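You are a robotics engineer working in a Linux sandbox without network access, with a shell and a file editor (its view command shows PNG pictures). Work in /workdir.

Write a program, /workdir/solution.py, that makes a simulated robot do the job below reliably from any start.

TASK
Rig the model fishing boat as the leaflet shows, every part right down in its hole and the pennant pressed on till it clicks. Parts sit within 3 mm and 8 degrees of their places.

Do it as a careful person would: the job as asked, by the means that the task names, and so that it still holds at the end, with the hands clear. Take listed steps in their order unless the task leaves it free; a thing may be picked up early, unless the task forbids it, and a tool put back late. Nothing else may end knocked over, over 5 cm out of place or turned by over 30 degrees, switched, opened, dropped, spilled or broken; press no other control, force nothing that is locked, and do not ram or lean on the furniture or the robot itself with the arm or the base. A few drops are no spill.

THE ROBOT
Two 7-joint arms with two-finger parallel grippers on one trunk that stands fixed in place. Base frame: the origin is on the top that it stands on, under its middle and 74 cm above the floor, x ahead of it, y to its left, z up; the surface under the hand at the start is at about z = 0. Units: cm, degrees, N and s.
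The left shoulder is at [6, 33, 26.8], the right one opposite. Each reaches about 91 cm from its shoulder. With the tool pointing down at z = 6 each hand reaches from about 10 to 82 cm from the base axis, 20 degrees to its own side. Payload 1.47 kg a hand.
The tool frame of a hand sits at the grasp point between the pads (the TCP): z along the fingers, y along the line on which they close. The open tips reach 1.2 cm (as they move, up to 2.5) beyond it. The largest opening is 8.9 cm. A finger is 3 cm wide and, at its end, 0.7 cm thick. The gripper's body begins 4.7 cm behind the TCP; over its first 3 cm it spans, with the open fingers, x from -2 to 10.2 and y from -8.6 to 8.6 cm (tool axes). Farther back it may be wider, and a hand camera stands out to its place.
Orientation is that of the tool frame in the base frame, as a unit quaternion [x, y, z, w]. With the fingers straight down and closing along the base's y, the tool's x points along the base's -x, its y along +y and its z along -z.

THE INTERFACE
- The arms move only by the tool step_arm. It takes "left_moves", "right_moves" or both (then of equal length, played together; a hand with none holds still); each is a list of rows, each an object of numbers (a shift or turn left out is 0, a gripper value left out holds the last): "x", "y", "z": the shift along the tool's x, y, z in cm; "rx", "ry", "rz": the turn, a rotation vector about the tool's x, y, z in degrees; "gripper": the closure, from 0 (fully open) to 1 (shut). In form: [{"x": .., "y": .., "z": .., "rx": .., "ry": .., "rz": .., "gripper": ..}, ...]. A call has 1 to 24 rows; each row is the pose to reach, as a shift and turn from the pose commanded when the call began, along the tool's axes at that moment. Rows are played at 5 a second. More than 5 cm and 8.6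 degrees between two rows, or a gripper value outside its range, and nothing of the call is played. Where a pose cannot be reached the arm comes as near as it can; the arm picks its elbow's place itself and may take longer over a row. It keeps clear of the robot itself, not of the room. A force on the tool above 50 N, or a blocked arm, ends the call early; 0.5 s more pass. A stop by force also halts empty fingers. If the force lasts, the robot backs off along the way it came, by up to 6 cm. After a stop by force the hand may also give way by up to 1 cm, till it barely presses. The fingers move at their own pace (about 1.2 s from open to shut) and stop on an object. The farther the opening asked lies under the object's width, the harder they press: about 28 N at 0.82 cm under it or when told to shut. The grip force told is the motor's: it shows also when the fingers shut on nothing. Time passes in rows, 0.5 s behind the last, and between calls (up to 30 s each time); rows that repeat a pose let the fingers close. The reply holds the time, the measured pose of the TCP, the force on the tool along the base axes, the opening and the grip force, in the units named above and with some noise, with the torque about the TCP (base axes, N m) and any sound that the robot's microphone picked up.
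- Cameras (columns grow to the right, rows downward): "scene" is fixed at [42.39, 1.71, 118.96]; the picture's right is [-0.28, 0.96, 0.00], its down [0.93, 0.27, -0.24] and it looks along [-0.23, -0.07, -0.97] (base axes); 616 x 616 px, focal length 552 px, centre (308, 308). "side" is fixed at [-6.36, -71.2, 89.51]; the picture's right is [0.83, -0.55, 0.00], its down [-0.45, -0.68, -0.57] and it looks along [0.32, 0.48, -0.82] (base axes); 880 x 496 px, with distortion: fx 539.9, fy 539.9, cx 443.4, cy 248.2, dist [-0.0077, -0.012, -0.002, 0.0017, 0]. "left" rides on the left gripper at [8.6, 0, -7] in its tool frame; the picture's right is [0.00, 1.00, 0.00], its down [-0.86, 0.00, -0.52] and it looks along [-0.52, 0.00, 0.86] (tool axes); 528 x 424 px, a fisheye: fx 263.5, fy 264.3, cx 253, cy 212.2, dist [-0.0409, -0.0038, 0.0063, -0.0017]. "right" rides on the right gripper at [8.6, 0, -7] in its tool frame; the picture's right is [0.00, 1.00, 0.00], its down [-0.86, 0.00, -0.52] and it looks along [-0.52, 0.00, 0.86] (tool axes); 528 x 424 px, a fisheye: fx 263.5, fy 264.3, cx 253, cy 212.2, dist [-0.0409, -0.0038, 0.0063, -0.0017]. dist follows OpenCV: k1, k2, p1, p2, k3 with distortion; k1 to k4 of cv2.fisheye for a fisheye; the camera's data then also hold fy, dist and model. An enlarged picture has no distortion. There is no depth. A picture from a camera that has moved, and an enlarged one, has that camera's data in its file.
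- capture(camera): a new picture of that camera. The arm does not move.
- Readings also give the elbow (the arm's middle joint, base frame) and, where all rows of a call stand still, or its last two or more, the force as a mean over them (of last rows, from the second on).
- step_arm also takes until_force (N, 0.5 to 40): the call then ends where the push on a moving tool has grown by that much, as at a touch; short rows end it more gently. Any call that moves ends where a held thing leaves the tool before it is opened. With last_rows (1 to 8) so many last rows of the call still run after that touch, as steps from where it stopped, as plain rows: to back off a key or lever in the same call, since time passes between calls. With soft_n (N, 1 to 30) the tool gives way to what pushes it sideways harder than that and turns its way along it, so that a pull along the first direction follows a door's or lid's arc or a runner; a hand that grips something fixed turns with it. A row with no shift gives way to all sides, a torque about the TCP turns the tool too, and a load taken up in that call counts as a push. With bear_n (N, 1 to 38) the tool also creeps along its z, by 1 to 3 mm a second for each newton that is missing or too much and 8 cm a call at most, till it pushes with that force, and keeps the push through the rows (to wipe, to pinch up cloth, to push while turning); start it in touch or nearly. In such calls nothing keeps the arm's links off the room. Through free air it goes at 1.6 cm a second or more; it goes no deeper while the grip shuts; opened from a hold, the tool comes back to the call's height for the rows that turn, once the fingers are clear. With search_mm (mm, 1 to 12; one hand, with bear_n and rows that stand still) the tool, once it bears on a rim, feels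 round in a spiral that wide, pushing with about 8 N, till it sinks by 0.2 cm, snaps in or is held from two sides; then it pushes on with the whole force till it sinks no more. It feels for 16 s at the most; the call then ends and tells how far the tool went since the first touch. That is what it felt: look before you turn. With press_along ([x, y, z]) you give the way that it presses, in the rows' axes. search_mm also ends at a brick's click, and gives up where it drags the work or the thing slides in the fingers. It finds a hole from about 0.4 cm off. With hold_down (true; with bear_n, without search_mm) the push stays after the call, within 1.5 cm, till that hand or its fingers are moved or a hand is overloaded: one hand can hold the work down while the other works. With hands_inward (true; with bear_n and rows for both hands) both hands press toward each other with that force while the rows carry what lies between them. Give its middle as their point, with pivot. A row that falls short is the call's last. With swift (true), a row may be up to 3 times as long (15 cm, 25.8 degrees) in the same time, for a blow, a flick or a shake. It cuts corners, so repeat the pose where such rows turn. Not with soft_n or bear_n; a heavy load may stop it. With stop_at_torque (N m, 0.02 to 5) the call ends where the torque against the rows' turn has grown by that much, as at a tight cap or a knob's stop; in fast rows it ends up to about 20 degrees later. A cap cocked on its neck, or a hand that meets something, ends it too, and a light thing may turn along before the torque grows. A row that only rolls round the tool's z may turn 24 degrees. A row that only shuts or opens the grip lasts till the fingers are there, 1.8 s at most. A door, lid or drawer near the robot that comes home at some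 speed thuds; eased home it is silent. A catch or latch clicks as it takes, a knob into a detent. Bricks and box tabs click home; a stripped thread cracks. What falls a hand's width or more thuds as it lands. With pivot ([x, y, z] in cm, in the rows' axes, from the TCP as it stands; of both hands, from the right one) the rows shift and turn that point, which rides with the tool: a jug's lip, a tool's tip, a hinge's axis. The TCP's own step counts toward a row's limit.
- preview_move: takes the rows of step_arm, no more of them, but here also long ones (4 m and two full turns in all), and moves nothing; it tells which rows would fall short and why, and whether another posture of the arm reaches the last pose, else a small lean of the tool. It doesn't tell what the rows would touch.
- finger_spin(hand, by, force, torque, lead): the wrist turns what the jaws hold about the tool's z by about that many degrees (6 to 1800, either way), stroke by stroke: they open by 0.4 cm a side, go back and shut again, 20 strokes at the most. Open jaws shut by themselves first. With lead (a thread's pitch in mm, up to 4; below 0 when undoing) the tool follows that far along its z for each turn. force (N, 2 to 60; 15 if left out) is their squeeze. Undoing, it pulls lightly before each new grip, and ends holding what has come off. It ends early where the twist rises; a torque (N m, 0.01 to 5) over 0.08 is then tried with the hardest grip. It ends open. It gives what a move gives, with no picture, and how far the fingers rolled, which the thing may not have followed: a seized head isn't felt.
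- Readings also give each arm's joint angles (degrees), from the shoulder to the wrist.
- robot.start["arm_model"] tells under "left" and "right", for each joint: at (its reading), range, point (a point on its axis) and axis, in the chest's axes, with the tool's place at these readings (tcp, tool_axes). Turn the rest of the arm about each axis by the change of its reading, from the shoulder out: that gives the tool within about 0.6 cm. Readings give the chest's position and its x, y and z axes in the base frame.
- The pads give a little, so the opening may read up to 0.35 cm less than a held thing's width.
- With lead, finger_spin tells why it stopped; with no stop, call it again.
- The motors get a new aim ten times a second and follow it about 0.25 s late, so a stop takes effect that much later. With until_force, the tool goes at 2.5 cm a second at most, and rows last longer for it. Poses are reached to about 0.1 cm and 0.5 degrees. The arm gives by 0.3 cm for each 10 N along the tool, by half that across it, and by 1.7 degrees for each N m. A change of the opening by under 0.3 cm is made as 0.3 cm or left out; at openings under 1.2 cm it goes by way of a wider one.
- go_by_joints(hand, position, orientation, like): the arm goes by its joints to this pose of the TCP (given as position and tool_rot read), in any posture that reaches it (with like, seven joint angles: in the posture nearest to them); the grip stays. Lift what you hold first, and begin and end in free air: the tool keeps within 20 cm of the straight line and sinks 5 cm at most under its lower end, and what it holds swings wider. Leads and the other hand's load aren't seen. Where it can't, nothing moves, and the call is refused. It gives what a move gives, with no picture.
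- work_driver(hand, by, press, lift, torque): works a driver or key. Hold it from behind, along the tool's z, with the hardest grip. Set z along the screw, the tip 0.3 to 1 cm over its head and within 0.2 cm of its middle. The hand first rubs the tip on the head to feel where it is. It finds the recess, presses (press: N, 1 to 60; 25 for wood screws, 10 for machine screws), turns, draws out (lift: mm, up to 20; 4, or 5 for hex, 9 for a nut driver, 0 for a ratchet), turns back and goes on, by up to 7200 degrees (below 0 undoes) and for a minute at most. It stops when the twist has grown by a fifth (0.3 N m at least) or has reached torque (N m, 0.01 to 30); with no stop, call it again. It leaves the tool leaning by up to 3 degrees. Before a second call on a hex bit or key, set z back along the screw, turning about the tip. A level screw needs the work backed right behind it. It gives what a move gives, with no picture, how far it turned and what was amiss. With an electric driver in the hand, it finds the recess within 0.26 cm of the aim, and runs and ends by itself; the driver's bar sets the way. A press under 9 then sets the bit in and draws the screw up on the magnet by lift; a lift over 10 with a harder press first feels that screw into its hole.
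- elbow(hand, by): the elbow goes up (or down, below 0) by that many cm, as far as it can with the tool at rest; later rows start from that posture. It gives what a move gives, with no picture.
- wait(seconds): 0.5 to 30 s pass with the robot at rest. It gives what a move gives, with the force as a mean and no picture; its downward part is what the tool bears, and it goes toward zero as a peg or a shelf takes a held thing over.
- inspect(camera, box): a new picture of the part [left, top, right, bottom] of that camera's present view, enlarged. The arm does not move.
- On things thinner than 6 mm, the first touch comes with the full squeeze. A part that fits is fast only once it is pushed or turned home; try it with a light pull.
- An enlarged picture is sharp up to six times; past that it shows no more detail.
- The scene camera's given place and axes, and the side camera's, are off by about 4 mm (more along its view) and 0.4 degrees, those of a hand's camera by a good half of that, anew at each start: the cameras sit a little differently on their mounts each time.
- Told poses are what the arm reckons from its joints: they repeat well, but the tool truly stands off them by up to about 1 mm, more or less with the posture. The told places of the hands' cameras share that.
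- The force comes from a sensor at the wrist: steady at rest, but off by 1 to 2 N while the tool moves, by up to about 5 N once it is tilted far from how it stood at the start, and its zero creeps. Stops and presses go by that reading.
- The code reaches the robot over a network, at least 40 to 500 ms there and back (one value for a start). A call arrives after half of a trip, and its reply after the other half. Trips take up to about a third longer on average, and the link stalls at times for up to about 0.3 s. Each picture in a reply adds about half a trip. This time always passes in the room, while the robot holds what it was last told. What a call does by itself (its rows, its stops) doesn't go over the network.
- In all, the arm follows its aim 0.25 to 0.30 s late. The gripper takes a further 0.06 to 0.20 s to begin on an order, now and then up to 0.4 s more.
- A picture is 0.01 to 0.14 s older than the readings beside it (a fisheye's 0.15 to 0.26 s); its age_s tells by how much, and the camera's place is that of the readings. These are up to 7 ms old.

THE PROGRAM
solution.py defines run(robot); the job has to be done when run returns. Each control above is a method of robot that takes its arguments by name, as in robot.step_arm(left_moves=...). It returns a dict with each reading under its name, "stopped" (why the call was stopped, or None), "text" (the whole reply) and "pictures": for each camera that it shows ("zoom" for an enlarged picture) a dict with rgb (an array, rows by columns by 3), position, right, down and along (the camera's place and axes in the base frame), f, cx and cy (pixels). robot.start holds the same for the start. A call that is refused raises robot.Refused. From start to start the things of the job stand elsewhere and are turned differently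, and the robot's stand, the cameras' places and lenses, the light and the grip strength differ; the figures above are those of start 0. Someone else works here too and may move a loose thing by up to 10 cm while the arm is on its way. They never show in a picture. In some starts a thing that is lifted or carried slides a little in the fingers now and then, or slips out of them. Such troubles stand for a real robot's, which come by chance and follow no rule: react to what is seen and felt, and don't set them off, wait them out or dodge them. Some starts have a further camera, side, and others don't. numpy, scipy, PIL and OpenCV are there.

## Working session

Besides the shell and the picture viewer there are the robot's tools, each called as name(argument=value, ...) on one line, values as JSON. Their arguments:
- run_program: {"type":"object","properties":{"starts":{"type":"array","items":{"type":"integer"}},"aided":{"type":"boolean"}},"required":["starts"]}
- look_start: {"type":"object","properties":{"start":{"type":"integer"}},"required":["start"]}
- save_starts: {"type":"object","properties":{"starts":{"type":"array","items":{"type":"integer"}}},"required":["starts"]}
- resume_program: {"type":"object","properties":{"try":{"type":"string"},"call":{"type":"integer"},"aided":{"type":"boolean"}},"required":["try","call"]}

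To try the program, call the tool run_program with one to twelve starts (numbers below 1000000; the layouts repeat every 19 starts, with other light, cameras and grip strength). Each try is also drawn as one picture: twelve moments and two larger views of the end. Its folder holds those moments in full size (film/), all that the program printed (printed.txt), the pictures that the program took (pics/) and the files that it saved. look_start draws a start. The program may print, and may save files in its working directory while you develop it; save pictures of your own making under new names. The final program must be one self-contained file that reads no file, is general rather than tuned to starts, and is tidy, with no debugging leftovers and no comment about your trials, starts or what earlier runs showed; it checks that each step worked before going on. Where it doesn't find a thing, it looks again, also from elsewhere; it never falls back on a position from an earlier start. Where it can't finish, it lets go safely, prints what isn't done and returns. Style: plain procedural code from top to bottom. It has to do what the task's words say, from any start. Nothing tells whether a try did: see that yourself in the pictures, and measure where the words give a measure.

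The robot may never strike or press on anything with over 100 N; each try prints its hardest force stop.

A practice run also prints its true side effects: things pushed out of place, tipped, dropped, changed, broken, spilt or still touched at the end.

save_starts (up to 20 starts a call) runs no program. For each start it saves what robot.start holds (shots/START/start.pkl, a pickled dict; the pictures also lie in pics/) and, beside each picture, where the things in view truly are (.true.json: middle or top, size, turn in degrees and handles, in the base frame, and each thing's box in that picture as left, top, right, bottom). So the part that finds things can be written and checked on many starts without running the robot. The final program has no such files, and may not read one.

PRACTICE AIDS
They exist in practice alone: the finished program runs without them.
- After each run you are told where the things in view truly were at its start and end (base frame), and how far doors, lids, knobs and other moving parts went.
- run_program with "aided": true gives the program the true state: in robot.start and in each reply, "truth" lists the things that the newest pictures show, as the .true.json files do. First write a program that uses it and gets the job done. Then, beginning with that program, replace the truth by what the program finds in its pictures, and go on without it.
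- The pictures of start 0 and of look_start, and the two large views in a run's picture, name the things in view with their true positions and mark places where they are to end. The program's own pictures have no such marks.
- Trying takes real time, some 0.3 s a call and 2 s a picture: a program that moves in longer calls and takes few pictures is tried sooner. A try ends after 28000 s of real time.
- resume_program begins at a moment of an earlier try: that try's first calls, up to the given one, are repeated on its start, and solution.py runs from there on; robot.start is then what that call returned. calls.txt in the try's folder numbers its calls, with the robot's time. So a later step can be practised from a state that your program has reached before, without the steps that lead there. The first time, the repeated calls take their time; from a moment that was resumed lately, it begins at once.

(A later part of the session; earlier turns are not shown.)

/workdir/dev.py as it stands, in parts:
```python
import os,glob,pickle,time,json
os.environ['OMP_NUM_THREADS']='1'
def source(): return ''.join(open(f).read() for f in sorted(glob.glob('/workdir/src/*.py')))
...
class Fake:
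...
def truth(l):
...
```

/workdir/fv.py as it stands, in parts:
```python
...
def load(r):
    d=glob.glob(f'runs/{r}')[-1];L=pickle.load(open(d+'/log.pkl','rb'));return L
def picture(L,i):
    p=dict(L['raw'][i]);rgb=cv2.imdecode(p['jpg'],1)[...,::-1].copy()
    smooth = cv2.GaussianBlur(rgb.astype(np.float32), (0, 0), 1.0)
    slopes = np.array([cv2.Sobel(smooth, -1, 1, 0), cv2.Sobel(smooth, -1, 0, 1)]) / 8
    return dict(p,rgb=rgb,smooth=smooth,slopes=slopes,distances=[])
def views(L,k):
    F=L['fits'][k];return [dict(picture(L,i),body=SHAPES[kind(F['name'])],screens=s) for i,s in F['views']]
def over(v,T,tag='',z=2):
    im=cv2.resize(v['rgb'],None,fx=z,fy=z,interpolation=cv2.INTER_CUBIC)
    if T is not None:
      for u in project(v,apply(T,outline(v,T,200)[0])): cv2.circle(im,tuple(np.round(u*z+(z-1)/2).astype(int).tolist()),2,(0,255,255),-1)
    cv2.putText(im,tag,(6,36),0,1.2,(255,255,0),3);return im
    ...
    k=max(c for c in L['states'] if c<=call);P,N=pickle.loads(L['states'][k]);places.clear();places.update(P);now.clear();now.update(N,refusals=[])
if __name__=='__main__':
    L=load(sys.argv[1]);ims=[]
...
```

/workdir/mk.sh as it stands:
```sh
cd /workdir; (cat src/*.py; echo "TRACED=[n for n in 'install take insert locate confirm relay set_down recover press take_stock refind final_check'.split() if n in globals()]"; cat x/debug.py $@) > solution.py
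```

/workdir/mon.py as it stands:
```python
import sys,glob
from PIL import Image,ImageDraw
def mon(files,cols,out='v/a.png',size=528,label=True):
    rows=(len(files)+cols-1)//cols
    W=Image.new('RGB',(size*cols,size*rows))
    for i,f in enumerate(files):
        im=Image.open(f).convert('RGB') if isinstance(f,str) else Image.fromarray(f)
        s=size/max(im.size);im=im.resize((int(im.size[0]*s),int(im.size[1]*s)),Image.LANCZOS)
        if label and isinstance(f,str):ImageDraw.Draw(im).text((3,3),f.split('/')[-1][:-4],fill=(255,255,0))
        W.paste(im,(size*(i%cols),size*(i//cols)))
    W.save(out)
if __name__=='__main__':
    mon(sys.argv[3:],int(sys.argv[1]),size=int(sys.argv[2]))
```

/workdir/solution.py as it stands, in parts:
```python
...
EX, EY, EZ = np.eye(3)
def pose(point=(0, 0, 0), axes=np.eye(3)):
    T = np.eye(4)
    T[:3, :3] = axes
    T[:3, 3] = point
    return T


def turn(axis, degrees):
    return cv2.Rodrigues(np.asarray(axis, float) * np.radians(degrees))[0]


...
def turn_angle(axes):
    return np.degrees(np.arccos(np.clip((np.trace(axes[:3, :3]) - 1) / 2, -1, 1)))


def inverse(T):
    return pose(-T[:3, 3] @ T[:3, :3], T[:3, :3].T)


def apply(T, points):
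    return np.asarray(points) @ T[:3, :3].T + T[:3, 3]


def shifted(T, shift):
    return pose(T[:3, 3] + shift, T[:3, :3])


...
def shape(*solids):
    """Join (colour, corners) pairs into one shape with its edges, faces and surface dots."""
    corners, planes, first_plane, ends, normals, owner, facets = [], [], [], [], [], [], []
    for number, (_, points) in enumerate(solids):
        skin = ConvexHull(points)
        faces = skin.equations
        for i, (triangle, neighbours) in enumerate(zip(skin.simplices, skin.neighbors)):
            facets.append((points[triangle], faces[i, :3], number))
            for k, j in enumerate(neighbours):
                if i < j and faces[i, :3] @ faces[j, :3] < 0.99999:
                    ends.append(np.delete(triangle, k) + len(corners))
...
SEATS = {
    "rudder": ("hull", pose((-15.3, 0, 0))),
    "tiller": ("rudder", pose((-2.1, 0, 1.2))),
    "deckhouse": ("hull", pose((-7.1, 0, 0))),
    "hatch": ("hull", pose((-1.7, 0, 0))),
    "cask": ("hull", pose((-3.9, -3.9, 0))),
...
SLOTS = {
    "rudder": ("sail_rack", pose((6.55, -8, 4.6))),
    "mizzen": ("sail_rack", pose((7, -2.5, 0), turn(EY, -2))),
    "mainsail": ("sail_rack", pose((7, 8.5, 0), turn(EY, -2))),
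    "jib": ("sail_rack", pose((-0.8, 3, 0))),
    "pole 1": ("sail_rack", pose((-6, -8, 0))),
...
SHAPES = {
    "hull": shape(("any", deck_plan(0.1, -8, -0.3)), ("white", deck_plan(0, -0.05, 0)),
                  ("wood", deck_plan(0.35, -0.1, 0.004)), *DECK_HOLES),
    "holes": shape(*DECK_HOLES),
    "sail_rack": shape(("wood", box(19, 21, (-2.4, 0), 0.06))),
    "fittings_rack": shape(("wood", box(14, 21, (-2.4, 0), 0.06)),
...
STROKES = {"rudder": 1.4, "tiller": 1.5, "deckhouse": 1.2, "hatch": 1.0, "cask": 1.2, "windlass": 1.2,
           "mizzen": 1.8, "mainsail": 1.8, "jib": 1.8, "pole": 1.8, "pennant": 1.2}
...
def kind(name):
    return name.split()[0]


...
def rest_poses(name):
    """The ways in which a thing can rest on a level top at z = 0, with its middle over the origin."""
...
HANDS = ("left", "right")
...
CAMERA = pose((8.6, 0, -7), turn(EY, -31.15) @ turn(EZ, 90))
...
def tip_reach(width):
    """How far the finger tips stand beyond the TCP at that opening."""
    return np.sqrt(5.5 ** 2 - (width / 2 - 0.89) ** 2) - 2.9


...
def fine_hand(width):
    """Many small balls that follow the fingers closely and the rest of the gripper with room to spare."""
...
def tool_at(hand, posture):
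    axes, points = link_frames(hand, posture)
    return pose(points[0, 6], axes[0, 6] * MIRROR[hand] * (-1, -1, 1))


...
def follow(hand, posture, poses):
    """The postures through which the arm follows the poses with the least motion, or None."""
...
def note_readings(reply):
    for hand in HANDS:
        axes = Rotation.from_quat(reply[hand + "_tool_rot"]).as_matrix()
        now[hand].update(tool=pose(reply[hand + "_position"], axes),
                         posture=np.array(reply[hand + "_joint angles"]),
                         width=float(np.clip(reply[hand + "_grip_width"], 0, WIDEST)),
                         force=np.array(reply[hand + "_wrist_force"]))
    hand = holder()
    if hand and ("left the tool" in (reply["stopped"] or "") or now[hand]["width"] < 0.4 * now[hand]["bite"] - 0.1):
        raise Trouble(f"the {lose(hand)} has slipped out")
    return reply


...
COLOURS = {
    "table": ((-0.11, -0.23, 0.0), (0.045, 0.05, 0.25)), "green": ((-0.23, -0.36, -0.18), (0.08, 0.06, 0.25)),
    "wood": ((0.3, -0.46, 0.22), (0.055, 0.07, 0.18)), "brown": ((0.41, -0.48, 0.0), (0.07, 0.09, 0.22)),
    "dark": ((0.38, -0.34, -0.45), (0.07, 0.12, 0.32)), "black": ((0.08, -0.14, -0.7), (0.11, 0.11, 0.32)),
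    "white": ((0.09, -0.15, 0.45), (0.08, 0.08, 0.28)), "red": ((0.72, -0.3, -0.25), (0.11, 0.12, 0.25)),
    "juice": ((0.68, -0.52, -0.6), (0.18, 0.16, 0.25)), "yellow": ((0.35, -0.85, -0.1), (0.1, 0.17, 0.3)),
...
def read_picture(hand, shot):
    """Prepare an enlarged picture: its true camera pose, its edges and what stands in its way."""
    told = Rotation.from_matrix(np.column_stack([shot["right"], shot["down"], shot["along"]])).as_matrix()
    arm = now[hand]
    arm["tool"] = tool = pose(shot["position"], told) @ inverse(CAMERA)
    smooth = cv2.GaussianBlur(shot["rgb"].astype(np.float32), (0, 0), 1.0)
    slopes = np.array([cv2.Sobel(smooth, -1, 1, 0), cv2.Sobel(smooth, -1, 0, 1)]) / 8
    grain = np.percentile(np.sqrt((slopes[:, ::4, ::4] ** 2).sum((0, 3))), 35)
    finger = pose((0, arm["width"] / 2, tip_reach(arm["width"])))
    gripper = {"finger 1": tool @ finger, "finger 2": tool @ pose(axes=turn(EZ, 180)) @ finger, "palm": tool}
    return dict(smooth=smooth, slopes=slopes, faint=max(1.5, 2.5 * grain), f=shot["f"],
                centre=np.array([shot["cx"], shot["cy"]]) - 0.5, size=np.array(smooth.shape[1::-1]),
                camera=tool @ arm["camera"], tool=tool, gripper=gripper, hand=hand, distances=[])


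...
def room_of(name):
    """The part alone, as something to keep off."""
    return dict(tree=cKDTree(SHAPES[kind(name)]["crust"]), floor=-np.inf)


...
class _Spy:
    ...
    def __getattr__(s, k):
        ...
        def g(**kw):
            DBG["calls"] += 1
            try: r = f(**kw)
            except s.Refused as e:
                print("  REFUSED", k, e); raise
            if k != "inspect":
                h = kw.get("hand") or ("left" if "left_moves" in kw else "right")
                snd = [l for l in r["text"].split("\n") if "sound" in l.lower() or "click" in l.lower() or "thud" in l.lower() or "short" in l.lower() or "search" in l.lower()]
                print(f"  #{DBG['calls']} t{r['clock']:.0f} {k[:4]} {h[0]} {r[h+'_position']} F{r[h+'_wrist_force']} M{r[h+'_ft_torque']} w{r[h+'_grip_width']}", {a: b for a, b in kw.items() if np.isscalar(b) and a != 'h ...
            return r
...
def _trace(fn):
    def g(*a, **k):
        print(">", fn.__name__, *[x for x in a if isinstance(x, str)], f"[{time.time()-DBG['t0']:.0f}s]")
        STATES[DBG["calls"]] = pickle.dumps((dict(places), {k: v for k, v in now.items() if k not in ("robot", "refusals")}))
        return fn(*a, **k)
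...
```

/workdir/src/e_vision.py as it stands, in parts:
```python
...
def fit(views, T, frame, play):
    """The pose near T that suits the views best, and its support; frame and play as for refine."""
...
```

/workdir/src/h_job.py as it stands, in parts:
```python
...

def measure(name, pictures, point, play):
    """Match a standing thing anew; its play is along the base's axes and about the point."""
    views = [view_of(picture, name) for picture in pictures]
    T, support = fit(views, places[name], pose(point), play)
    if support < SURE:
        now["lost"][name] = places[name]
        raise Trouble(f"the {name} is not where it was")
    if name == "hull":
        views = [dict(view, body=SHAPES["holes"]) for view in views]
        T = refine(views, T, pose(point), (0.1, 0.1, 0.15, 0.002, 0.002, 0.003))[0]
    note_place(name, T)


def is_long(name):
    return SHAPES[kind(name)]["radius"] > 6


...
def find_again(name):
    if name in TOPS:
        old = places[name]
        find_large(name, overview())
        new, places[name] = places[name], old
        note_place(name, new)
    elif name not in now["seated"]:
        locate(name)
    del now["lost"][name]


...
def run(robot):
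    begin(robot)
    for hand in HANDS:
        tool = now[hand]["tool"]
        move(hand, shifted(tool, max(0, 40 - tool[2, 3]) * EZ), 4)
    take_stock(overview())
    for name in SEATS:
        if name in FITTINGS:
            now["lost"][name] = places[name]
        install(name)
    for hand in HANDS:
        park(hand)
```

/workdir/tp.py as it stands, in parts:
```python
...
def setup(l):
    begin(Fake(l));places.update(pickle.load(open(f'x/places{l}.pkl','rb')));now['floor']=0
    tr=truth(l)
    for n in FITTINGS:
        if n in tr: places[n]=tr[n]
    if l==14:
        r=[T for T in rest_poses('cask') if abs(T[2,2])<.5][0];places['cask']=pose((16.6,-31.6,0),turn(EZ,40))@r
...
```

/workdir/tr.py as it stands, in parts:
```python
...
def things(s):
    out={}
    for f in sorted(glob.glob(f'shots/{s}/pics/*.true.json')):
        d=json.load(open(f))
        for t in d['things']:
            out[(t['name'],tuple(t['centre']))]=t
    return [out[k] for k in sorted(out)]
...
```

```bash
cd /workdir && sed -i 's/    return SHAPES\[kind(name)\]\["radius"\] > 6/    return bool(SHAPES[kind(name)]["radius"] > 6)/' src/h_job.py && cat > sim.py <<'E'
"""offline stand-in robot: python3 sim.py LAYOUT [drop=name,..] [move=name,..] [slide=name] [seed=n] [only=a,b] [quick=1]"""
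import sys,os,pickle,glob,time as _t
os.environ['OMP_NUM_THREADS']='1'
import dev
from dev import np,cv2,Rotation,ConvexHull,pose,turn,apply,inverse,shifted,EZ,EY,EX,SHAPES,SEATS,SLOTS,kind,COLOURS,CAMERA,tip_reach,HANDS,unit,turn_angle
cv2.setNumThreads(1)
MESH={}
def rgb_of(c):
    if c=='any':return np.array([70.,75,90])
    a,b,m=COLOURS[c][0];g=4.7+m-(a+b)/3;return np.exp([g+a,g,g+b])-8
def mesh(k):
    if k not in MESH:
        o=[]
        for c,P in SHAPES[k]['solids']:
            for e in np.unique(np.round(ConvexHull(P).equations,4),axis=0):
                o.append((rgb_of(c),P[abs(P@e[:3]+e[3])<6e-3],e))
        MESH[k]=o
    return MESH[k]
def render(things,C,f,cx,cy,rng):
    S=1056;f*=2;cx*=2;cy*=2;im=np.empty((S,S,3),np.float32);im[:]=rgb_of('table');zb=np.full((S,S),1e9,np.float32)
    U=((np.arange(S)+.5-cx)/f).astype(np.float32);V=((np.arange(S)+.5-cy)/f).astype(np.float32)
    for n,T in things.items():
        if n=='clutter':continue
        M=inverse(C)@T;eye=inverse(M)[:3,3]
        for col,P,e in mesh(kind(n)):
            if e[:3]@eye+e[3]<=0 or len(P)<3:continue
            Q=apply(M,P)
            if Q[:,2].min()<1:continue
            u=Q[:,:2]/Q[:,2:]*f+(cx-.5,cy-.5);lo=np.floor(u.min(0)).clip(0,S).astype(int);hi=(np.ceil(u.max(0))+1).clip(0,S).astype(int)
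            if (hi<=lo).any():continue
            m=np.zeros((hi[1]-lo[1],hi[0]-lo[0]),np.uint8);cv2.fillConvexPoly(m,cv2.convexHull(np.int32((u-lo)*16)),1,shift=4)
            N=M[:3,:3]@e[:3];z=(np.float32(N@Q[0])/(np.float32(N[0])*U[None,lo[0]:hi[0]]+np.float32(N[1])*V[lo[1]:hi[1],None]+np.float32(N[2]))).clip(Q[:,2].min(),Q[:,2].max())
            w=np.s_[lo[1]:hi[1],lo[0]:hi[0]];m=(m>0)&(z<zb[w]);zb[w][m]=z[m];im[w][m]=col*(.85+.17*(T[:3,:3]@e[:3])@(.3,.2,.93))
    im=cv2.GaussianBlur(cv2.resize(im,(528,528),interpolation=cv2.INTER_AREA),(0,0),.8)
    return np.uint8((im+rng.normal(size=(528,528,1))*1.5).clip(0,255))
class Sim:
    class Refused(Exception):pass
    def __init__(s,l,o):
        import tp
        s.o=o;s.rng=np.random.default_rng(int(o.get('seed',[0])[0])*100+l);tp.setup(l);s.W=dict(dev.places);s.W.update(dev.truth(l))
        s.start=dev.Fake(l).start;s.q={h:np.array(s.start[h+'_joint angles']) for h in HANDS};s.w={h:8.87 for h in HANDS};s.held=None;s.n=0;s.bumps=set()
        s.T={h:dev.tool_at(h,s.q[h]) for h in HANDS};s.start.update(s.reply());s.rest=set()
    def world(s):
        W=dict(s.W)
        if s.held:W[s.held[1]]=s.T[s.held[0]]@s.held[2]
        return W
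    def reply(s,stopped=None,text=''):
        s.n+=1;r=dict(stopped=stopped,text=text,clock=s.n)
        for h in HANDS:r.update({h+'_position':s.T[h][:3,3].round(2).tolist(),h+'_tool_rot':Rotation.from_matrix(s.T[h][:3,:3]).as_quat().round(4).tolist(),h+'_joint angles':s.q[h].round(1).tolist(),h+'_grip_width':round(s.w[h],2),h+'_wrist_force':[0,0,0],h+'_ft_torque':[0,0,0]})
        return r
    def check(s,h,fine=True):
        B=dev.fine_hand(s.w[h]);C=apply(s.T[h],B[:,:3]);R=np.where(B[:,3]>1,B[:,3]-.4,B[:,3]-.05)
        if s.held and s.held[0]==h:
            P=apply(s.T[h]@s.held[2],SHAPES[kind(s.held[1])]['crust'][::2]);C=np.vstack([C,P]);R=np.r_[R,np.full(len(P),-.12)]
        if (C[:,2]-R).min()<0:s.bump(h,'table')
        for n,T in s.W.items():
            b=SHAPES[kind(n)];Q=apply(inverse(T),C);k=np.linalg.norm(Q-b['middle'],axis=1)<b['radius']+R
            if n in dev.TOPS or (s.held and n==SEATS[s.held[1]][0]):k&=R>0
            if k.any():
                d=np.maximum.reduceat(Q[k]@b['planes'][:,:3].T+b['planes'][:,3],b['first_plane'],axis=1).min(1)
                d=np.where(d>0,np.maximum(d,dev.room_of(n)['tree'].query(Q[k])[0]-.1),d)
                if (d<R[k]-.03).any():s.bump(h,n)
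    def bump(s,h,n):
        if (n,s.n) not in s.bumps:print('  !!BUMP',h,n,'holding',s.held and s.held[1])
        s.bumps.add((n,s.n))
    def scatter(s,n,T,rests,reach):
        b=SHAPES[kind(n)];tree=dev.cKDTree(np.vstack([apply(A,SHAPES[kind(k)]['crust'])[:,:2] for k,A in s.W.items() if k!=n and not(n=='hull' and k in s.rest)]))
        for i in range(3000):
            d=np.r_[s.rng.uniform(-1,1,2)*(reach+i/100*bool(rests)),0]
            A=pose(apply(T,b['middle'])*(1,1,0)+d,turn(EZ,s.rng.uniform(0,360)))@rests[s.rng.integers(len(rests))] if rests else shifted(T,d)@pose(axes=turn(EZ,s.rng.normal()*8))
            if tree.query(apply(A,b['crust'])[:,:2])[0].min()>.8 and apply(A,b['middle'])[0]>8:
                for k in [n]+(list(s.rest) if n=='hull' else []):s.W[k]=A@inverse(T)@s.W.get(k,T)
                print('  !!PUT',n,A[:3,3],A[2,:3]);return
    def trouble(s,k,n):
        if kind(n) in s.o.get(k,[]):s.o[k].remove(kind(n));return True
    def go_by_joints(s,hand,position,orientation,like):
        q0=s.q[hand]
        for t in np.linspace(0,1,12):s.q[hand]=q0+(np.array(like)-q0)*t;s.T[hand]=dev.tool_at(hand,s.q[hand]);s.check(hand)
        for n in list(s.W):
            if np.linalg.norm(s.W[n][:3,3]-position)<16 and (n!='hull' or len(s.rest)>2) and s.trouble('move',n):s.scatter(n,s.W[n],None,7)
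        if s.held and s.held[0]==hand:
            n=s.held[1]
            if s.trouble('slide',n):
                P=pose((0,0,1.5));d=s.T[hand][2,:3]*(-.35,0,-.35);s.held[2]=P@pose(d,turn(EY,s.rng.normal()*5))@inverse(P)@s.held[2];print('  !!SLID')
            elif s.trouble('drop',n):
                T=s.world()[n];s.held=None;s.w[hand]=0.;s.scatter(n,T,dev.rest_poses(n),8);return s.reply('stopped: the held thing left the tool')
        return s.reply()
    def grip(s,h,w):
        if s.held and s.held[0]==h:
            if w>s.w[h]:
                n=s.held[1];T=s.W[n]=s.world()[n];s.held=None;on,seat=SEATS[n];off=inverse(s.W[on]@seat)@T
                if np.linalg.norm(off[:3,3])<1:s.rest.add(n);s.W[n]=pose((s.W[on]@seat)[:3,3],T[:3,:3])
            return
        for n,T in s.W.items():
            if n in SEATS and w<s.w[h]:
                Q=apply(inverse(s.T[h])@T,np.vstack([SHAPES[kind(n)]['dots'],SHAPES[kind(n)]['corners']]));Q=Q[(abs(Q[:,0])<1.5)&(Q[:,2]>-1.2)&(Q[:,2]<2.5)&(abs(Q[:,1])<s.w[h]/2)]
                if len(Q) and np.ptp(Q[:,1])>w:
                    s.w[h]=np.ptp(Q[:,1]);s.held=[h,n,shifted(inverse(s.T[h])@s.W.pop(n),-EY*(Q[:,1].max()+Q[:,1].min())/2)];s.rest.discard(n);return
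        s.w[h]=w
    def step_arm(s,left_moves=None,right_moves=None,**k):
        h='left' if left_moves else 'right';T0=s.T[h];rows=left_moves or right_moves;assert len(rows)<=24
        for r in rows:
            T=T0@pose([r.get(a,0) for a in 'xyz'],turn([r.get('r'+a,0) for a in 'xyz'],1))
            if np.linalg.norm(T[:3,3]-s.T[h][:3,3])>5 or turn_angle(inverse(T)@s.T[h])>8.6:raise s.Refused('row too long')
            q=dev.follow(h,s.q[h],[T])
            if q is None:print('  !!SHORT');return s.reply(text='short')
            s.q[h]=q[0];down=T[2,3]<s.T[h][2,3];s.T[h]=T
            if s.held and s.held[0]==h and down:
                n=s.held[1];A=s.world()[n];on,seat=SEATS[n];off=(inverse(s.W[on]@seat)@A)[:3,3]
                low=off[2]-(np.hypot(*off[:2])>.13)*dev.STROKES[kind(n)] if np.hypot(*off[:2])<2 else apply(A,SHAPES[kind(n)]['corners'])[:,2].min()
                if low<0:s.T[h]=shifted(T,-low*EZ);return s.reply('stopped: the force on the tool changed by as much as was asked','sound: a click'*(n=='pennant'))
            s.check(h)
            if 'gripper' in r:s.grip(h,8.87*(1-r['gripper']))
        return s.reply()
    def wait(s,seconds):return s.reply()
    def inspect(s,camera,box):
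        L=s.start['pictures'][camera];K=np.array([[L['f'],0,L['cx']],[0,L['fy'],L['cy']],[0,0,1]]);l,t,r,b=box;assert 0<=l<r and 0<=t<b
        P=cv2.fisheye.undistortPoints(np.array([[(x,y) for x in(l,(l+r)/2,r) for y in(t,(t+b)/2,b)]],float),K,np.array(L['dist']))[0]
        f=528/np.ptp(P,axis=0).max();c=264-f*(P.min(0)+P.max(0))/2;T=s.T[camera];C=T@CAMERA;F=pose((0,s.w[camera]/2,tip_reach(s.w[camera])))
        rgb=render({**s.world(),'finger 1':T@F,'finger 2':T@pose(axes=turn(EZ,180))@F},C@pose((.1,-.15,.3)),f,*c,s.rng)
        return dict(s.reply(),pictures=dict(zoom=dict(rgb=rgb,position=C[:3,3],right=C[:3,0],down=C[:3,1],along=C[:3,2],f=f,cx=c[0],cy=c[1])))
if __name__=='__main__':
    l=int(sys.argv[1]);o={a.split('=')[0]:a.split('=')[1].split(',') for a in sys.argv[2:]}
    R=Sim(l,o);G={'__name__':'sol'};exec(compile(open('solution.py').read(),'/workdir/solution.py','exec'),G);_t.sleep=lambda x:0
    os.makedirs(f'runs/sim{l}',exist_ok=True);P0=dict(R.W)
    if 'only' in o:
        first=list(map(kind,SEATS)).index(o['only'][0]);inst=G['install'];done=list(SEATS)[:first]
        for n in done:R.W[n]=P0[n]=R.W[SEATS[n][0]]@SEATS[n][1];R.rest.add(n)
        G['install']=lambda n:inst(n) if kind(n) in o['only'] else None
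        ov=G['overview'];G['overview']=lambda *a:ov(*a) if G['places'] else [];G['final_check']=lambda:[]
        def stock(p):G['places'].update(P0);G['now']['floor']=0;G['now']['seated']+=done
        G['take_stock']=stock
    os.chdir(f'runs/sim{l}');G['run'](R)
    print('RESULT',l,'missing',[n for n in SEATS if n not in R.rest and ('only' not in o or kind(n) in o['only'])],'bumps',len(R.bumps),'calls',R.n)
E
sh mk.sh; (time python3 sim.py 4) 2>&1 | grep -v '^\s*$' > v/o1.txt; grep -E "^>|!!|Trying|off|RESULT|Error|File|real|PLAN" v/o1.txt | cut -c1-160 | tail -70
```

```text
> take deckhouse [43s]
> set_down left [44s]
  PLAN deckhouse left 2.3 lean 70 15 w 3.6 tcp [-0.   -0.37  3.78] x [-0.   -0.97 -0.26] to [31.91 -5.6   8.01]
> take deckhouse [47s]
> insert left [47s]
   off deckhouse [ 0.01  0.01 -0.01] [-0.01 -0.01  0.  ]
   off deckhouse [ 0.01  0.01 -0.01] [-0.01 -0.01  0.  ]
> install hatch [51s]
> locate hatch [51s]
> confirm hatch [51s]
  PLAN hatch right 0.9 lean 0 0 w 4.05 tcp [-0.    0.    2.68] x [-1.  0. -0.] to [31.44 -0.22  8.01]
> take hatch [54s]
> insert right [56s]
   off hatch [-0.01 -0.   -0.01] [ 0.   -0.01  0.  ]
   off hatch [ 0.    0.01 -0.01] [ 0.   -0.01  0.  ]
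> install cask [58s]
> locate cask [59s]
> confirm cask [59s]
  PLAN cask right 0.6 lean 0 0 w 1.89 tcp [-0.  -0.   2.9] x [-0. -1. -0.] to [35.52 -2.06  8.03]
> take cask [64s]
> insert right [65s]
   off cask [-0.   -0.01  0.01] [-0.01  0.   -0.  ]
   off cask [-0.    0.    0.01] [-0.01  0.   -0.  ]
> install windlass [68s]
> locate windlass [68s]
> confirm windlass [68s]
  PLAN windlass right 2.1 lean 0 0 w 3.1 tcp [-0.    0.    3.16] x [-1.  0. -0.] to [30.6   9.34  8.01]
> take windlass [73s]
> insert right [76s]
   off windlass [-0.   -0.01 -0.01] [ 0.   -0.01 -0.01]
   off windlass [ 0.    0.   -0.01] [ 0.   -0.01 -0.01]
> install mizzen [80s]
  PLAN mizzen right 1.0 lean 28 30 w 0.7 tcp [ 0.44  0.   10.76] x [-0.87  0.    0.5 ] to [32.25 -9.38  8.02]
> take mizzen [80s]
> insert right [82s]
   off mizzen [ 0.   -0.   -0.03] [-0.   -0.    0.01]
   off mizzen [ 0.   -0.   -0.03] [-0.01 -0.   -0.  ]
> install mainsail [86s]
  PLAN mainsail left 0.4 lean 13 15 w 0.88 tcp [ 0.23  0.   16.65] x [-0.97  0.    0.26] to [30.98  4.95  8.06]
> take mainsail [87s]
> insert left [88s]
   off mainsail [-0.   -0.01  0.06] [-0.01 -0.   -0.01]
   off mainsail [-0.   -0.01  0.06] [-0.01 -0.   -0.01]
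> install jib [92s]
  PLAN jib left 0.8 lean 0 0 w 0.2 tcp [ 0.   -0.    7.44] x [ 1. -0. -0.] to [30.24 13.53  8.02]
> take jib [92s]
> insert left [93s]
   off jib [0.01 0.01 0.09] [0.   0.01 0.  ]
   off jib [0.01 0.01 0.09] [0.   0.01 0.  ]
> install pole 1 [97s]
  PLAN pole 1 left 0.7 lean 15 15 w 0.72 tcp [ 0.   -0.23 13.64] x [-0.    0.97  0.26] to [34.78  5.31  8.03]
> take pole 1 [98s]
> insert left [99s]
   off pole 1 [-0.   -0.01  0.01] [ 0. -0.  0.]
   off pole 1 [-0.   -0.01  0.01] [ 0. -0.  0.]
> install pole 2 [103s]
  PLAN pole 2 left 0.7 lean 15 15 w 0.72 tcp [ 0.23  0.   13.64] x [-0.97  0.    0.26] to [27.2   4.63  8.03]
> take pole 2 [104s]
> insert left [105s]
   off pole 2 [ 0.01 -0.01 -0.  ] [-0.01 -0.01  0.  ]
   off pole 2 [ 0.01 -0.   -0.  ] [ 0.   -0.01 -0.  ]
> install pennant [109s]
  PLAN pennant left 1.0 lean 15 15 w 1.29 tcp [-0.48  0.    3.08] x [ 0.97 -0.    0.26] to [31.    4.95 26.49]
> take pennant [110s]
> insert left [111s]
   off pennant [ 0.    0.01 -0.16] [-0. -0.  0.]
   off pennant [ 0.    0.01 -0.16] [ 0.01  0.01 -0.  ]
   off pennant [ 0.    0.01 -0.16] [-0. -0. -0.]
RESULT 4 missing [] bumps 0 calls 317
real	1m55.394s
```

run_program(starts=[4,7,9,15])

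```text
start 4: the program ran to its end; ended at 770 s after 341 calls; force stops 0; side effects: none; picture: runs/013_start4/film.png
truly, at the start (base frame, cm): model boat hull middle [31.3, 1.4, 4.0], turned 95.0 degrees; red mainsail middle [37.7, 30.3, 11.1], turned -124.0 degrees; white jib middle [33.5, 34.0, 8.8], turned -124.0 degrees; yellow mizzen sail middle [27.2, 34.6, 8.2], turned -124.0 degrees; fishing pole middle [27.9, 45.3, 9.8], turned -124.0 degrees; fishing pole middle [32.5, 42.2, 9.8], turned -124.0 degrees; deckhouse middle [40.3, -18.7, 1.9], turned 13.0 degrees; hatch cover middle [49.5, -28.1, 1.2], turned -20.0 degrees; windlass middle [18.4, -38.8, 1.6], turned -35.0 degrees; little cask middle [47.3, -42.9, 1.8], turned 36.0 degrees; rudder middle [21.9, 36.6, 5.1], turned -124.0 degrees; tiller middle [26.5, -29.3, 3.1], turned -86.0 degrees; blue pennant middle [27.0, -36.3, 3.4], turned -86.0 degrees; brown gift bottle middle [39.0, -49.5, 8.3], turned -76.0 degrees; yellow gift bottle middle [39.0, -58.3, 8.3], turned -76.0 degrees; leaflet middle [63.5, 0.9, 13.3], turned -92.0 degrees
truly, at the end (base frame, cm): model boat hull middle [31.3, 1.4, 4.0], turned 95.0 degrees; red mainsail middle [37.7, 30.3, 11.1], turned -124.0 degrees; white jib middle [33.5, 34.0, 8.8], turned -124.0 degrees; yellow mizzen sail middle [27.2, 34.6, 8.2], turned -124.0 degrees; fishing pole middle [27.9, 45.3, 9.8], turned -124.0 degrees; fishing pole middle [32.5, 42.2, 9.8], turned -124.0 degrees; deckhouse middle [31.9, -5.7, 8.7], turned -85.0 degrees; hatch cover middle [31.5, -0.3, 8.2], turned 95.0 degrees; windlass middle [18.4, -38.8, 1.6], turned -35.0 degrees; little cask middle [35.5, -2.2, 8.6], turned -44.0 degrees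; rudder middle [32.7, -15.8, 6.0], turned 95.0 degrees; tiller middle [32.5, -14.0, 9.9], turned 94.0 degrees; blue pennant middle [27.0, -36.3, 3.4], turned -86.0 degrees; brown gift bottle middle [22.0, -49.5, 8.3], turned -100.0 degrees; brown gift bottle middle [30.5, -49.5, 8.3], turned -88.0 degrees; fittings rack middle [33.7, -32.3, 1.7], turned -86.0 degrees

start 7: the program ran to its end; ended at 543 s after 236 calls; force stops 0; side effects: none; picture: runs/013_start7/film.png
truly, at the start (base frame, cm): model boat hull middle [23.9, 11.1, 4.0], turned -147.0 degrees; red mainsail middle [33.6, 40.8, 11.1], turned -122.0 degrees; white jib middle [29.3, 44.3, 8.8], turned -122.0 degrees; yellow mizzen sail middle [23.0, 44.7, 8.2], turned -122.0 degrees; fishing pole middle [23.3, 55.4, 9.8], turned -122.0 degrees; fishing pole middle [28.0, 52.5, 9.8], turned -122.0 degrees; deckhouse middle [32.7, -11.3, 1.9], turned -26.0 degrees; hatch cover middle [47.9, -20.7, 1.2], turned 84.0 degrees; windlass middle [25.1, -12.8, 1.6], turned 49.0 degrees; little cask middle [18.2, -14.9, 1.8], turned -29.0 degrees; rudder middle [17.7, 46.5, 5.1], turned -122.0 degrees; tiller middle [23.2, -23.5, 3.1], turned -82.0 degrees; blue pennant middle [24.2, -30.5, 3.4], turned -82.0 degrees; leaflet middle [59.4, 14.8, 13.3], turned -75.0 degrees; fittings rack middle [30.6, -26.0, 1.7], turned -82.0 degrees; brown gift bottle middle [39.0, -39.5, 8.3], turned -76.0 degrees
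truly, at the end (base frame, cm): model boat hull middle [23.9, 11.1, 4.0], turned -147.0 degrees; red mainsail middle [33.6, 40.8, 11.1], turned -122.0 degrees; white jib middle [29.3, 44.3, 8.8], turned -122.0 degrees; yellow mizzen sail middle [23.0, 44.7, 8.2], turned -122.0 degrees; fishing pole middle [23.3, 55.4, 9.8], turned -122.0 degrees; fishing pole middle [27.9, 52.5, 9.8], turned -122.0 degrees; deckhouse middle [29.9, 15.0, 8.7], turned 33.0 degrees; hatch cover middle [25.3, 12.0, 8.2], turned 32.0 degrees; windlass middle [25.0, -12.8, 1.6], turned 49.0 degrees; little cask middle [25.1, 16.5, 8.6], turned -144.0 degrees; rudder middle [38.4, 20.4, 6.0], turned -147.0 degrees; tiller middle [36.9, 19.4, 9.9], turned -147.0 degrees; blue pennant middle [24.2, -30.5, 3.4], turned -82.0 degrees; fittings rack middle [30.6, -26.0, 1.7], turned -82.0 degrees; brown gift bottle middle [22.0, -39.5, 8.3], turned -100.0 degrees; brown gift bottle middle [30.5, -39.5, 8.3], turned -88.0 degrees

start 9: the program ran to its end; ended at 325 s after 123 calls; force stops 0; side effects: none; picture: runs/013_start9/film.png
truly, at the start (base frame, cm): model boat hull middle [26.6, 10.7, 4.0], turned 111.0 degrees; red mainsail middle [44.9, 40.7, 11.1], turned -91.0 degrees; white jib middle [39.4, 41.4, 8.8], turned -91.0 degrees; yellow mizzen sail middle [33.9, 38.4, 8.2], turned -91.0 degrees; fishing pole middle [28.4, 47.7, 9.8], turned -91.0 degrees; fishing pole middle [33.9, 47.7, 9.8], turned -91.0 degrees; deckhouse middle [17.2, -13.4, 1.9], turned 53.0 degrees; hatch cover middle [46.5, -14.8, 1.2], turned 64.0 degrees; windlass middle [38.4, -32.3, 1.6], turned 109.0 degrees; little cask middle [14.7, -23.1, 1.8], turned 88.0 degrees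; rudder middle [28.3, 37.2, 5.1], turned -91.0 degrees; tiller middle [25.5, -20.1, 3.1], turned -90.0 degrees; blue pennant middle [25.5, -27.0, 3.4], turned -90.0 degrees; leaflet middle [58.4, 15.1, 13.3], turned -91.0 degrees; brown gift bottle middle [39.0, -39.5, 8.3], turned -76.0 degrees; fittings rack middle [32.5, -23.5, 1.7], turned -90.0 degrees
truly, at the end (base frame, cm): model boat hull middle [26.6, 10.6, 4.0], turned 111.0 degrees; red mainsail middle [44.9, 40.7, 11.1], turned -91.0 degrees; white jib middle [39.4, 41.4, 8.8], turned -91.0 degrees; yellow mizzen sail middle [33.9, 38.4, 8.2], turned -91.0 degrees; fishing pole middle [28.5, 47.7, 9.8], turned -91.0 degrees; fishing pole middle [34.0, 47.7, 9.8], turned -91.0 degrees; deckhouse middle [29.1, 4.0, 8.7], turned -70.0 degrees; hatch cover middle [27.2, 9.0, 8.2], turned 111.0 degrees; windlass middle [38.4, -32.3, 1.6], turned 109.0 degrees; little cask middle [14.7, -23.1, 1.8], turned 88.0 degrees; rudder middle [32.7, -5.5, 6.0], turned 111.0 degrees; tiller middle [32.1, -3.8, 9.9], turned 111.0 degrees; blue pennant middle [25.5, -27.0, 3.4], turned -90.0 degrees; brown gift bottle middle [22.0, -39.5, 8.3], turned -100.0 degrees; fittings rack middle [32.5, -23.5, 1.7], turned -90.0 degrees; brown gift bottle middle [30.5, -39.5, 8.3], turned -88.0 degrees

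start 15: the program ran to its end; ended at 692 s after 262 calls; force stops 0; side effects: none; picture: runs/013_start15/film.png
truly, at the start (base frame, cm): model boat hull middle [22.9, 19.7, 4.0], turned -97.0 degrees; red mainsail middle [46.7, 60.4, 11.1], turned -71.0 degrees; white jib middle [41.2, 59.2, 8.8], turned -71.0 degrees; yellow mizzen sail middle [37.0, 54.5, 8.2], turned -71.0 degrees; fishing pole middle [28.8, 61.5, 9.8], turned -71.0 degrees; fishing pole middle [34.0, 63.3, 9.8], turned -71.0 degrees; deckhouse middle [44.3, -0.2, 1.9], turned 177.0 degrees; hatch cover middle [31.0, -1.5, 1.2], turned -174.0 degrees; windlass middle [39.8, 14.8, 1.6], turned 180.0 degrees; little cask middle [41.9, -4.6, 1.8], turned 179.0 degrees; rudder middle [32.2, 51.5, 5.1], turned -71.0 degrees; tiller middle [14.5, -9.7, 3.1], turned -101.0 degrees; blue pennant middle [13.1, -16.5, 3.4], turned -101.0 degrees; leaflet middle [59.9, 20.7, 13.3], turned -89.0 degrees; sail rack middle [38.3, 58.4, 1.2], turned -71.0 degrees; brown gift bottle middle [39.0, -29.5, 8.3], turned -76.0 degrees
truly, at the end (base frame, cm): model boat hull middle [22.9, 19.8, 4.0], turned -97.0 degrees; red mainsail middle [46.7, 60.4, 11.1], turned -71.0 degrees; white jib middle [41.2, 59.2, 8.8], turned -71.0 degrees; yellow mizzen sail middle [37.0, 54.5, 8.2], turned -71.0 degrees; fishing pole middle [28.8, 61.5, 9.8], turned -71.0 degrees; fishing pole middle [34.0, 63.3, 9.8], turned -71.0 degrees; deckhouse middle [23.8, 26.8, 8.7], turned -97.0 degrees; hatch cover middle [23.1, 21.5, 8.2], turned -98.0 degrees; windlass middle [8.7, 20.0, 0.7], turned -99.0 degrees; little cask middle [19.5, 24.2, 8.6], turned 152.0 degrees; rudder middle [25.2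, 36.9, 6.0], turned -99.0 degrees; tiller middle [25.0, 35.0, 9.9], turned -96.0 degrees; blue pennant middle [13.1, -16.5, 3.4], turned -101.0 degrees; fittings rack middle [20.7, -14.4, 1.7], turned -101.0 degrees
```

```bash
cd /workdir; for s in 4 7 9 15; do echo == $s; grep -E "^> (inst|loc)|Trying|off|Error|Trouble|END|REFUSED" runs/013_start$s/printed.txt | grep -v "^> inst" | awk '/off/{n++; if(n%2==0) next} {print}' | cut -c1-130; grep search runs/013_start$s/printed.txt | tail -n +9 | grep -E "windlass|cask" | head -7 | cut -c1-150; done
```

```text
== 4
   off rudder [0.09 0.   0.03] [ 0.1   0.24 -0.08]
   off tiller [-0.09 -0.03 -0.15] [0.17 0.24 0.05]
> locate deckhouse [222s]
   off deckhouse [0.04 0.08 0.89] [ 0.04 -0.24  0.07]
> locate hatch [342s]
   off hatch [0.04 0.05 0.97] [-0.18 -0.37  0.06]
> locate cask [401s]
   off cask [ 0.05 -0.05 -0.03] [0.13 0.21 0.1 ]
> locate windlass [469s]
  REFUSED go_by_joints it found no way there; nothing moved
Trying again: the windlass is not where it was
> locate windlass [493s]
Trying again: the windlass is not where it was
> locate windlass [533s]
Trying again: the windlass is not where it was
> locate windlass [580s]
Trying again: the windlass is not where it was
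> locate windlass [619s]
Trying again: the windlass is not where it was
> locate windlass [655s]
Trying again: the windlass is not where it was
> locate windlass [692s]
Trying again: the windlass is not where it was
> locate windlass [729s]
Trying again: the windlass is not where it was
> locate windlass [769s]
Trying again: the windlass is not where it was
> locate windlass [801s]
Trying again: the windlass is not where it was
    raise Trouble(f"the {name} would not go in")
<run_path>.Trouble: the windlass would not go in
END 834s 
  search cask [43] [(1.0, [47.3, -43.4, 1.8], -1.0), (0.17, [24.5, -51.9, 0.9], 0.0)]
  search windlass [52] [(0.87, [18.4, -38.9, 1.6], 1.0), (0.37, [24.2, -49.7, 1.6], 0.6)]
  search windlass [55] [(0.82, [18.5, -38.9, 1.5], 1.0), (0.32, [25.2, -48.6, 1.6], 0.6)]
  search windlass [58] [(0.8, [18.6, -38.9, 1.5], 1.0), (0.32, [25.4, -48.1, 1.6], 0.6)]
  search windlass [62] [(0.8, [18.5, -38.9, 1.5], 1.0), (0.33, [25.2, -48.3, 1.6], 0.6)]
  search windlass [65] [(0.84, [18.5, -38.9, 1.5], 1.0), (0.3, [25.3, -48.5, 1.6], 0.6)]
  search windlass [68] [(0.81, [18.4, -39.1, 1.5], -1.0), (0.33, [25.0, -47.8, 1.6], 0.6)]
== 7
   off rudder [0.04 0.08 0.01] [-0.02 -0.34 -0.24]
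   off tiller [ 0.04 -0.03  1.22] [ 0.07  0.15 -0.36]
> locate deckhouse [211s]
   off deckhouse [0.06 0.03 0.98] [-0.09 -0.15  0.18]
> locate hatch [268s]
   off hatch [-0.08  0.04  0.74] [-0.12  0.22  0.09]
> locate cask [335s]
   off cask [-0.04  0.04 -0.01] [ 0.09  0.07 -0.06]
> locate windlass [400s]
Trying again: the fingers have not got the windlass
> locate windlass [430s]
Trying again: the windlass is not where it was
> locate windlass [450s]
Trying again: the windlass is not where it was
> locate windlass [474s]
Trying again: the windlass is not where it was
> locate windlass [499s]
Trying again: the fingers have not got the windlass
> locate windlass [524s]
Trying again: the windlass is not where it was
> locate windlass [547s]
Trying again: the windlass is not where it was
> locate windlass [575s]
Trying again: the fingers have not got the windlass
> locate windlass [603s]
Trying again: the windlass is not where it was
> locate windlass [629s]
Trying again: the fingers have not got the windlass
    raise Trouble(f"the {name} would not go in")
<run_path>.Trouble: the windlass would not go in
END 650s 
  search cask [40] [(1.07, [18.9, -15.0, 1.8], -1.0), (0.35, [21.2, -20.6, 0.9], -0.0)]
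  search windlass [49] [(0.91, [25.2, -12.7, 1.5], 1.0), (0.27, [32.7, -19.8, 0.7], -0.1), (0.15, [33.3, -16.7, 3.9], 1.0)]
  search windlass [53] [(0.9, [25.2, -12.8, 1.5], 1.0), (0.47, [26.3, 10.6, 9.4], -1.0), (0.0, [30.0, 16.8, 0.7], -0.1)]
  search windlass [56] [(0.87, [25.2, -12.8, 1.5], 1.0), (0.43, [26.3, 10.5, 9.4], -1.0), (0.0, [30.0, 17.0, 0.7], -0.1)]
  search windlass [60] [(0.9, [25.2, -12.8, 1.5], 1.0), (0.46, [26.3, 10.5, 9.4], -1.0), (0.0, [30.0, 17.0, 0.7], -0.1)]
  search windlass [64] [(0.93, [25.2, -12.8, 1.5], 1.0), (0.42, [26.3, 10.5, 9.4], -1.0), (0.0, [30.0, 17.1, 0.7], -0.1)]
  search windlass [68] [(0.87, [25.3, -12.8, 1.5], 1.0), (0.4, [26.3, 10.5, 9.4], -1.0), (0.0, [30.1, 16.8, 0.7], -0.1)]
== 9
   off rudder [ 0.06  0.02 -0.15] [0.18 0.11 0.19]
   off tiller [-0.05 -0.07 -0.13] [ 0.24  0.   -0.03]
> locate deckhouse [230s]
   off deckhouse [-0.06 -0.   -0.11] [-0.08 -0.02 -0.18]
> locate hatch [298s]
   off hatch [ 0.06 -0.03  0.43] [-0.26 -0.15  0.12]
> locate cask [369s]
Trying again: no grip reaches the cask
Trying again: no grip reaches the cask
Trying again: no grip reaches the cask
Trying again: no grip reaches the cask
Trying again: no grip reaches the cask
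Trying again: no grip reaches the cask
Trying again: no grip reaches the cask
Trying again: no grip reaches the cask
Trying again: no grip reaches the cask
Trying again: no grip reaches the cask
    raise Trouble(f"the {name} would not go in")
<run_path>.Trouble: the cask would not go in
END 609s 
  search cask [39] [(1.04, [14.2, -23.6, 1.8], -1.0), (0.32, [26.4, -27.7, 1.8], 1.0)]
== 15
   off rudder [ 0.05 -0.07  1.15] [-0.16  0.42 -0.07]
   off tiller [-0.06  0.01 -0.11] [ 0.04  0.05 -0.04]
> locate deckhouse [208s]
   off deckhouse [-0.09 -0.07  0.99] [ 0.05 -0.18 -0.11]
> locate hatch [262s]
   off hatch [-0.04 -0.1   0.3 ] [-0.19 -0.14  0.17]
> locate cask [318s]
Trying again: the cask is not where it was
> locate cask [365s]
Trying again: the left hand was stopped in row 1 (left hand): the force on the tool changed by as much as was asked; the commanded
   off cask [ 0.03 -0.02 -0.01] [ 0.01  0.38 -0.  ]
> locate windlass [571s]
Trying again: the windlass is not where it was
> locate windlass [605s]
Trying again: the windlass is not where it was
> locate windlass [625s]
Trying again: the windlass is not where it was
> locate windlass [644s]
Trying again: the windlass is not where it was
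> locate windlass [663s]
Trying again: the fingers have not got the windlass
> locate windlass [684s]
Trying again: the fingers have not got the windlass
> locate windlass [705s]
Trying again: the windlass has slipped out
> locate windlass [730s]
Trying again: the windlass is not where it was
> locate windlass [781s]
Trying again: the windlass is not where it was
> locate windlass [828s]
Trying again: the windlass is not where it was
    raise Trouble(f"the {name} would not go in")
<run_path>.Trouble: the windlass would not go in
END 876s 
  search cask [39] [(1.03, [41.9, -4.5, 1.8], 1.0), (0.2, [51.3, 3.4, 0.9], -0.0)]
  search cask [42] [(0.87, [35.8, -11.9, 0.9], -0.0), (0.26, [52.0, 7.1, 0.9], -0.0)]
  search windlass [54] [(0.92, [39.8, 14.9, 1.5], 1.0), (0.49, [30.7, -18.7, 1.6], -1.0), (0.38, [32.6, -15.2, 3.9], -1.0)]
  search windlass [58] [(0.88, [39.9, 14.8, 1.5], 1.0), (0.0, [53.4, 17.0, 1.5], 1.0)]
  search windlass [62] [(0.87, [39.9, 14.8, 1.5], 1.0), (0.0, [54.0, 8.9, 1.5], 1.0)]
  search windlass [66] [(0.92, [39.9, 14.7, 1.5], 1.0), (0.0, [53.4, 14.8, 1.8], -0.2)]
  search windlass [70] [(0.9, [39.9, 14.8, 1.5], 1.0), (0.0, [53.3, 16.7, 1.6], -1.0)]
```

```bash
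cd /workdir && awk '/install hatch/,/install cask/' runs/013_start4/printed.txt | cut -c1-170 | tail -22; awk '/install windlass/,/Trying/' runs/013_start7/printed.txt | cut -c1-170 | tail -12;  awk '/install windlass/,/Trying/' runs/013_start4/printed.txt | cut -c1-170 | tail -4; awk '/install cask/,/Trying/' runs/013_start9/printed.txt | cut -c1-170
```

```text
  #126 t300 step r [49.61, -28.16, 3.58] F[-0.3, -0.1, 0.2] M[0.01, -0.03, -0.01] w5.87 {'until_force': 6}  
  fit33 hatch p[37, 38] sup 0.70 d [ 0.01 -0.    0.04] r [-0.   0.  -0.1]
  #128 t303 step r [49.62, -28.15, 3.62] F[-0.5, 0.0, 0.4] M[0.01, -0.05, -0.01] w4.0   
  #129 t306 step r [49.56, -28.14, 9.64] F[-0.5, 0.0, 0.0] M[0.0, -0.07, -0.02] w4.0 {'until_force': 20}  
> insert right [373s]
  #130 t308 go_b r [31.46, -0.31, 18.13] F[-0.6, 0.2, -0.3] M[-0.05, -0.08, -0.03] w4.0   
  fit34 hull p[39] sup 0.99 d [-0.05 -0.02 -0.15] r [ 0. -0. -0.]
  fit35 hatch p[40] sup 0.81 d [-0.07  0.02 -0.02] r [0.  1.5 0.2]
  fit36 hatch p[40] sup 0.86 d [-0.08  0.02 -0.02] r [0.1 2.3 0.3]
  #133 t313 step r [31.59, -0.2, 13.06] F[-0.2, 0.1, 0.1] M[-0.01, -0.02, -0.03] w4.0 {'until_force': 6}  
  fit37 hull p[39, 41] sup 0.88 d [-0.    0.02  0.01] r [ 0. -0.  0.]
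  fit38 hatch p[41] sup 0.75 d [ 0.02  0.   -0.04] r [0.1 0.4 0. ]
  fit39 hatch p[41] sup 0.75 d [ 0.01  0.02 -0.03] r [-0.2  0.9 -0.3]
  #135 t316 step r [31.59, -0.21, 11.76] F[-0.1, 0.1, -0.2] M[-0.02, -0.01, -0.02] w4.0 {'until_force': 6}  
  #136 t318 step r [31.52, -0.23, 11.44] F[-0.1, 0.4, 0.1] M[-0.07, 0.03, -0.03] w4.0 {'until_force': 5} stopped in row 6 (right hand): the force on the tool changed by a
   off hatch [0.04 0.05 0.97] [-0.18 -0.37  0.06]
  #137 t321 step r [31.54, -0.19, 10.68] F[-0.5, -0.3, 1.0] M[-0.02, 0.0, -0.02] w4.0 {'until_force': 12} stopped in row 13 (right hand): the force on the tool changed by
   off hatch [-0.01  0.07  0.21] [-0.17 -0.05 -0.1 ]
  #138 t322 step r [31.54, -0.19, 10.67] F[-0.3, -0.1, 0.3] M[0.0, -0.03, -0.02] w4.9   
  #140 t325 step r [31.51, -0.07, 15.14] F[0.0, -0.1, 0.0] M[-0.01, 0.02, -0.03] w4.9 {'until_force': 20}  
  fit40 hatch p[42] sup 0.85 d [-0.09 -0.04 -0.18] r [ 1.2  0.  -0.1]
> install cask [401s]
  #137 t333 go_b l [26.43, -8.94, 25.69] F[-0.4, -0.1, -0.3] M[0.03, -0.08, 0.01] w2.8   
  search windlass [49] [(0.91, [25.2, -12.7, 1.5], 1.0), (0.27, [32.7, -19.8, 0.7], -0.1), (0.15, [33.3, -16.7, 3.9], 1.0)]
  PLAN windlass left 0.7 lean 15 15 w 3.1 tcp [0.38 0.   3.11] x [-0.97  0.    0.26] to [17.28  6.89  7.88]
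> take windlass [414s]
  #140 t342 step l [26.41, -8.83, 25.69] F[-0.3, 0.0, -0.4] M[0.02, -0.06, 0.0] w4.92   
  #141 t346 go_b l [26.25, -11.54, 8.61] F[-0.3, -0.2, -0.3] M[0.04, -0.06, 0.0] w4.92   
  fit47 windlass p[51] sup 0.59 d [ 0.   -0.04 -0.21] r [ 0.   0.  -0.3]
  #143 t350 step l [25.34, -12.58, 3.99] F[-0.3, 0.0, -0.2] M[0.01, -0.06, 0.01] w4.92 {'until_force': 6}  
  fit48 windlass p[51, 52] sup 0.60 d [-0.02 -0.01  0.1 ] r [-0.   0.1  0.2]
  #145 t353 step l [25.37, -12.56, 4.01] F[-0.4, 0.3, 0.1] M[0.0, -0.06, 0.0] w3.6   
  #146 t355 step l [25.36, -12.56, 4.01] F[-0.4, 0.0, -0.1] M[0.02, -0.08, 0.01] w4.88   
Trying again: the fingers have not got the windlass
  #171 t395 go_b r [36.16, -31.0, 17.19] F[-0.1, 0.4, 1.0] M[-0.06, 0.07, -0.06] w4.93   
  #172 t397 go_b r [18.3, -38.82, 8.91] F[-0.2, -0.4, 0.1] M[0.06, -0.02, -0.03] w4.93   
  fit51 windlass p[54] sup 0.51 d [ 0.    0.07 -0.27] r [-0.  -0.   0.1]
Trying again: the windlass is not where it was
> install cask [369s]
> locate cask [369s]
> confirm cask [369s]
  #120 t319 go_b r [28.9, -5.29, 21.72] F[0.4, 0.6, 0.6] M[-0.1, 0.03, 0.0] w4.86   
  #121 t321 go_b r [20.67, -23.0, 24.97] F[1.1, 0.9, 0.0] M[-0.12, 0.15, 0.03] w4.86   
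  search cask [39] [(1.04, [14.2, -23.6, 1.8], -1.0), (0.32, [26.4, -27.7, 1.8], 1.0)]
Trying again: no grip reaches the cask
```

```bash
cd /workdir && cat > fm.py <<'E'
# fm.py cols size RUN:spec ...   (spec = fit[:i,j] or pN; RUN may be omitted to repeat)
from fv import *
ims=[]
for a in sys.argv[3:]:
    if '/' in a: r,a=a.split('/');L=load(r if '_' in r or 'sim' in r else r.split('.')[0].zfill(3)+'_*t'+r.split('.')[1])
    if a[0]=='p': ims.append(over(picture(L,int(a[1:])),None,r+' '+a));continue
    k,_,sel=a.partition(':');k=int(k);V=views(L,k)
    for v in (V if not sel else [V[int(j)] for j in sel.split(',')]): ims.append(over(v,L['fits'][k]['R'],f"{r} fit{k} p{v['id']}"))
mon(ims,int(sys.argv[1]),size=int(sys.argv[2]))
E
python3 fm.py 4 400 13.4/33 37 39 40 51 13.7/48 p50 13.9/p40 13.4/p44
```

```text
(no output)
```

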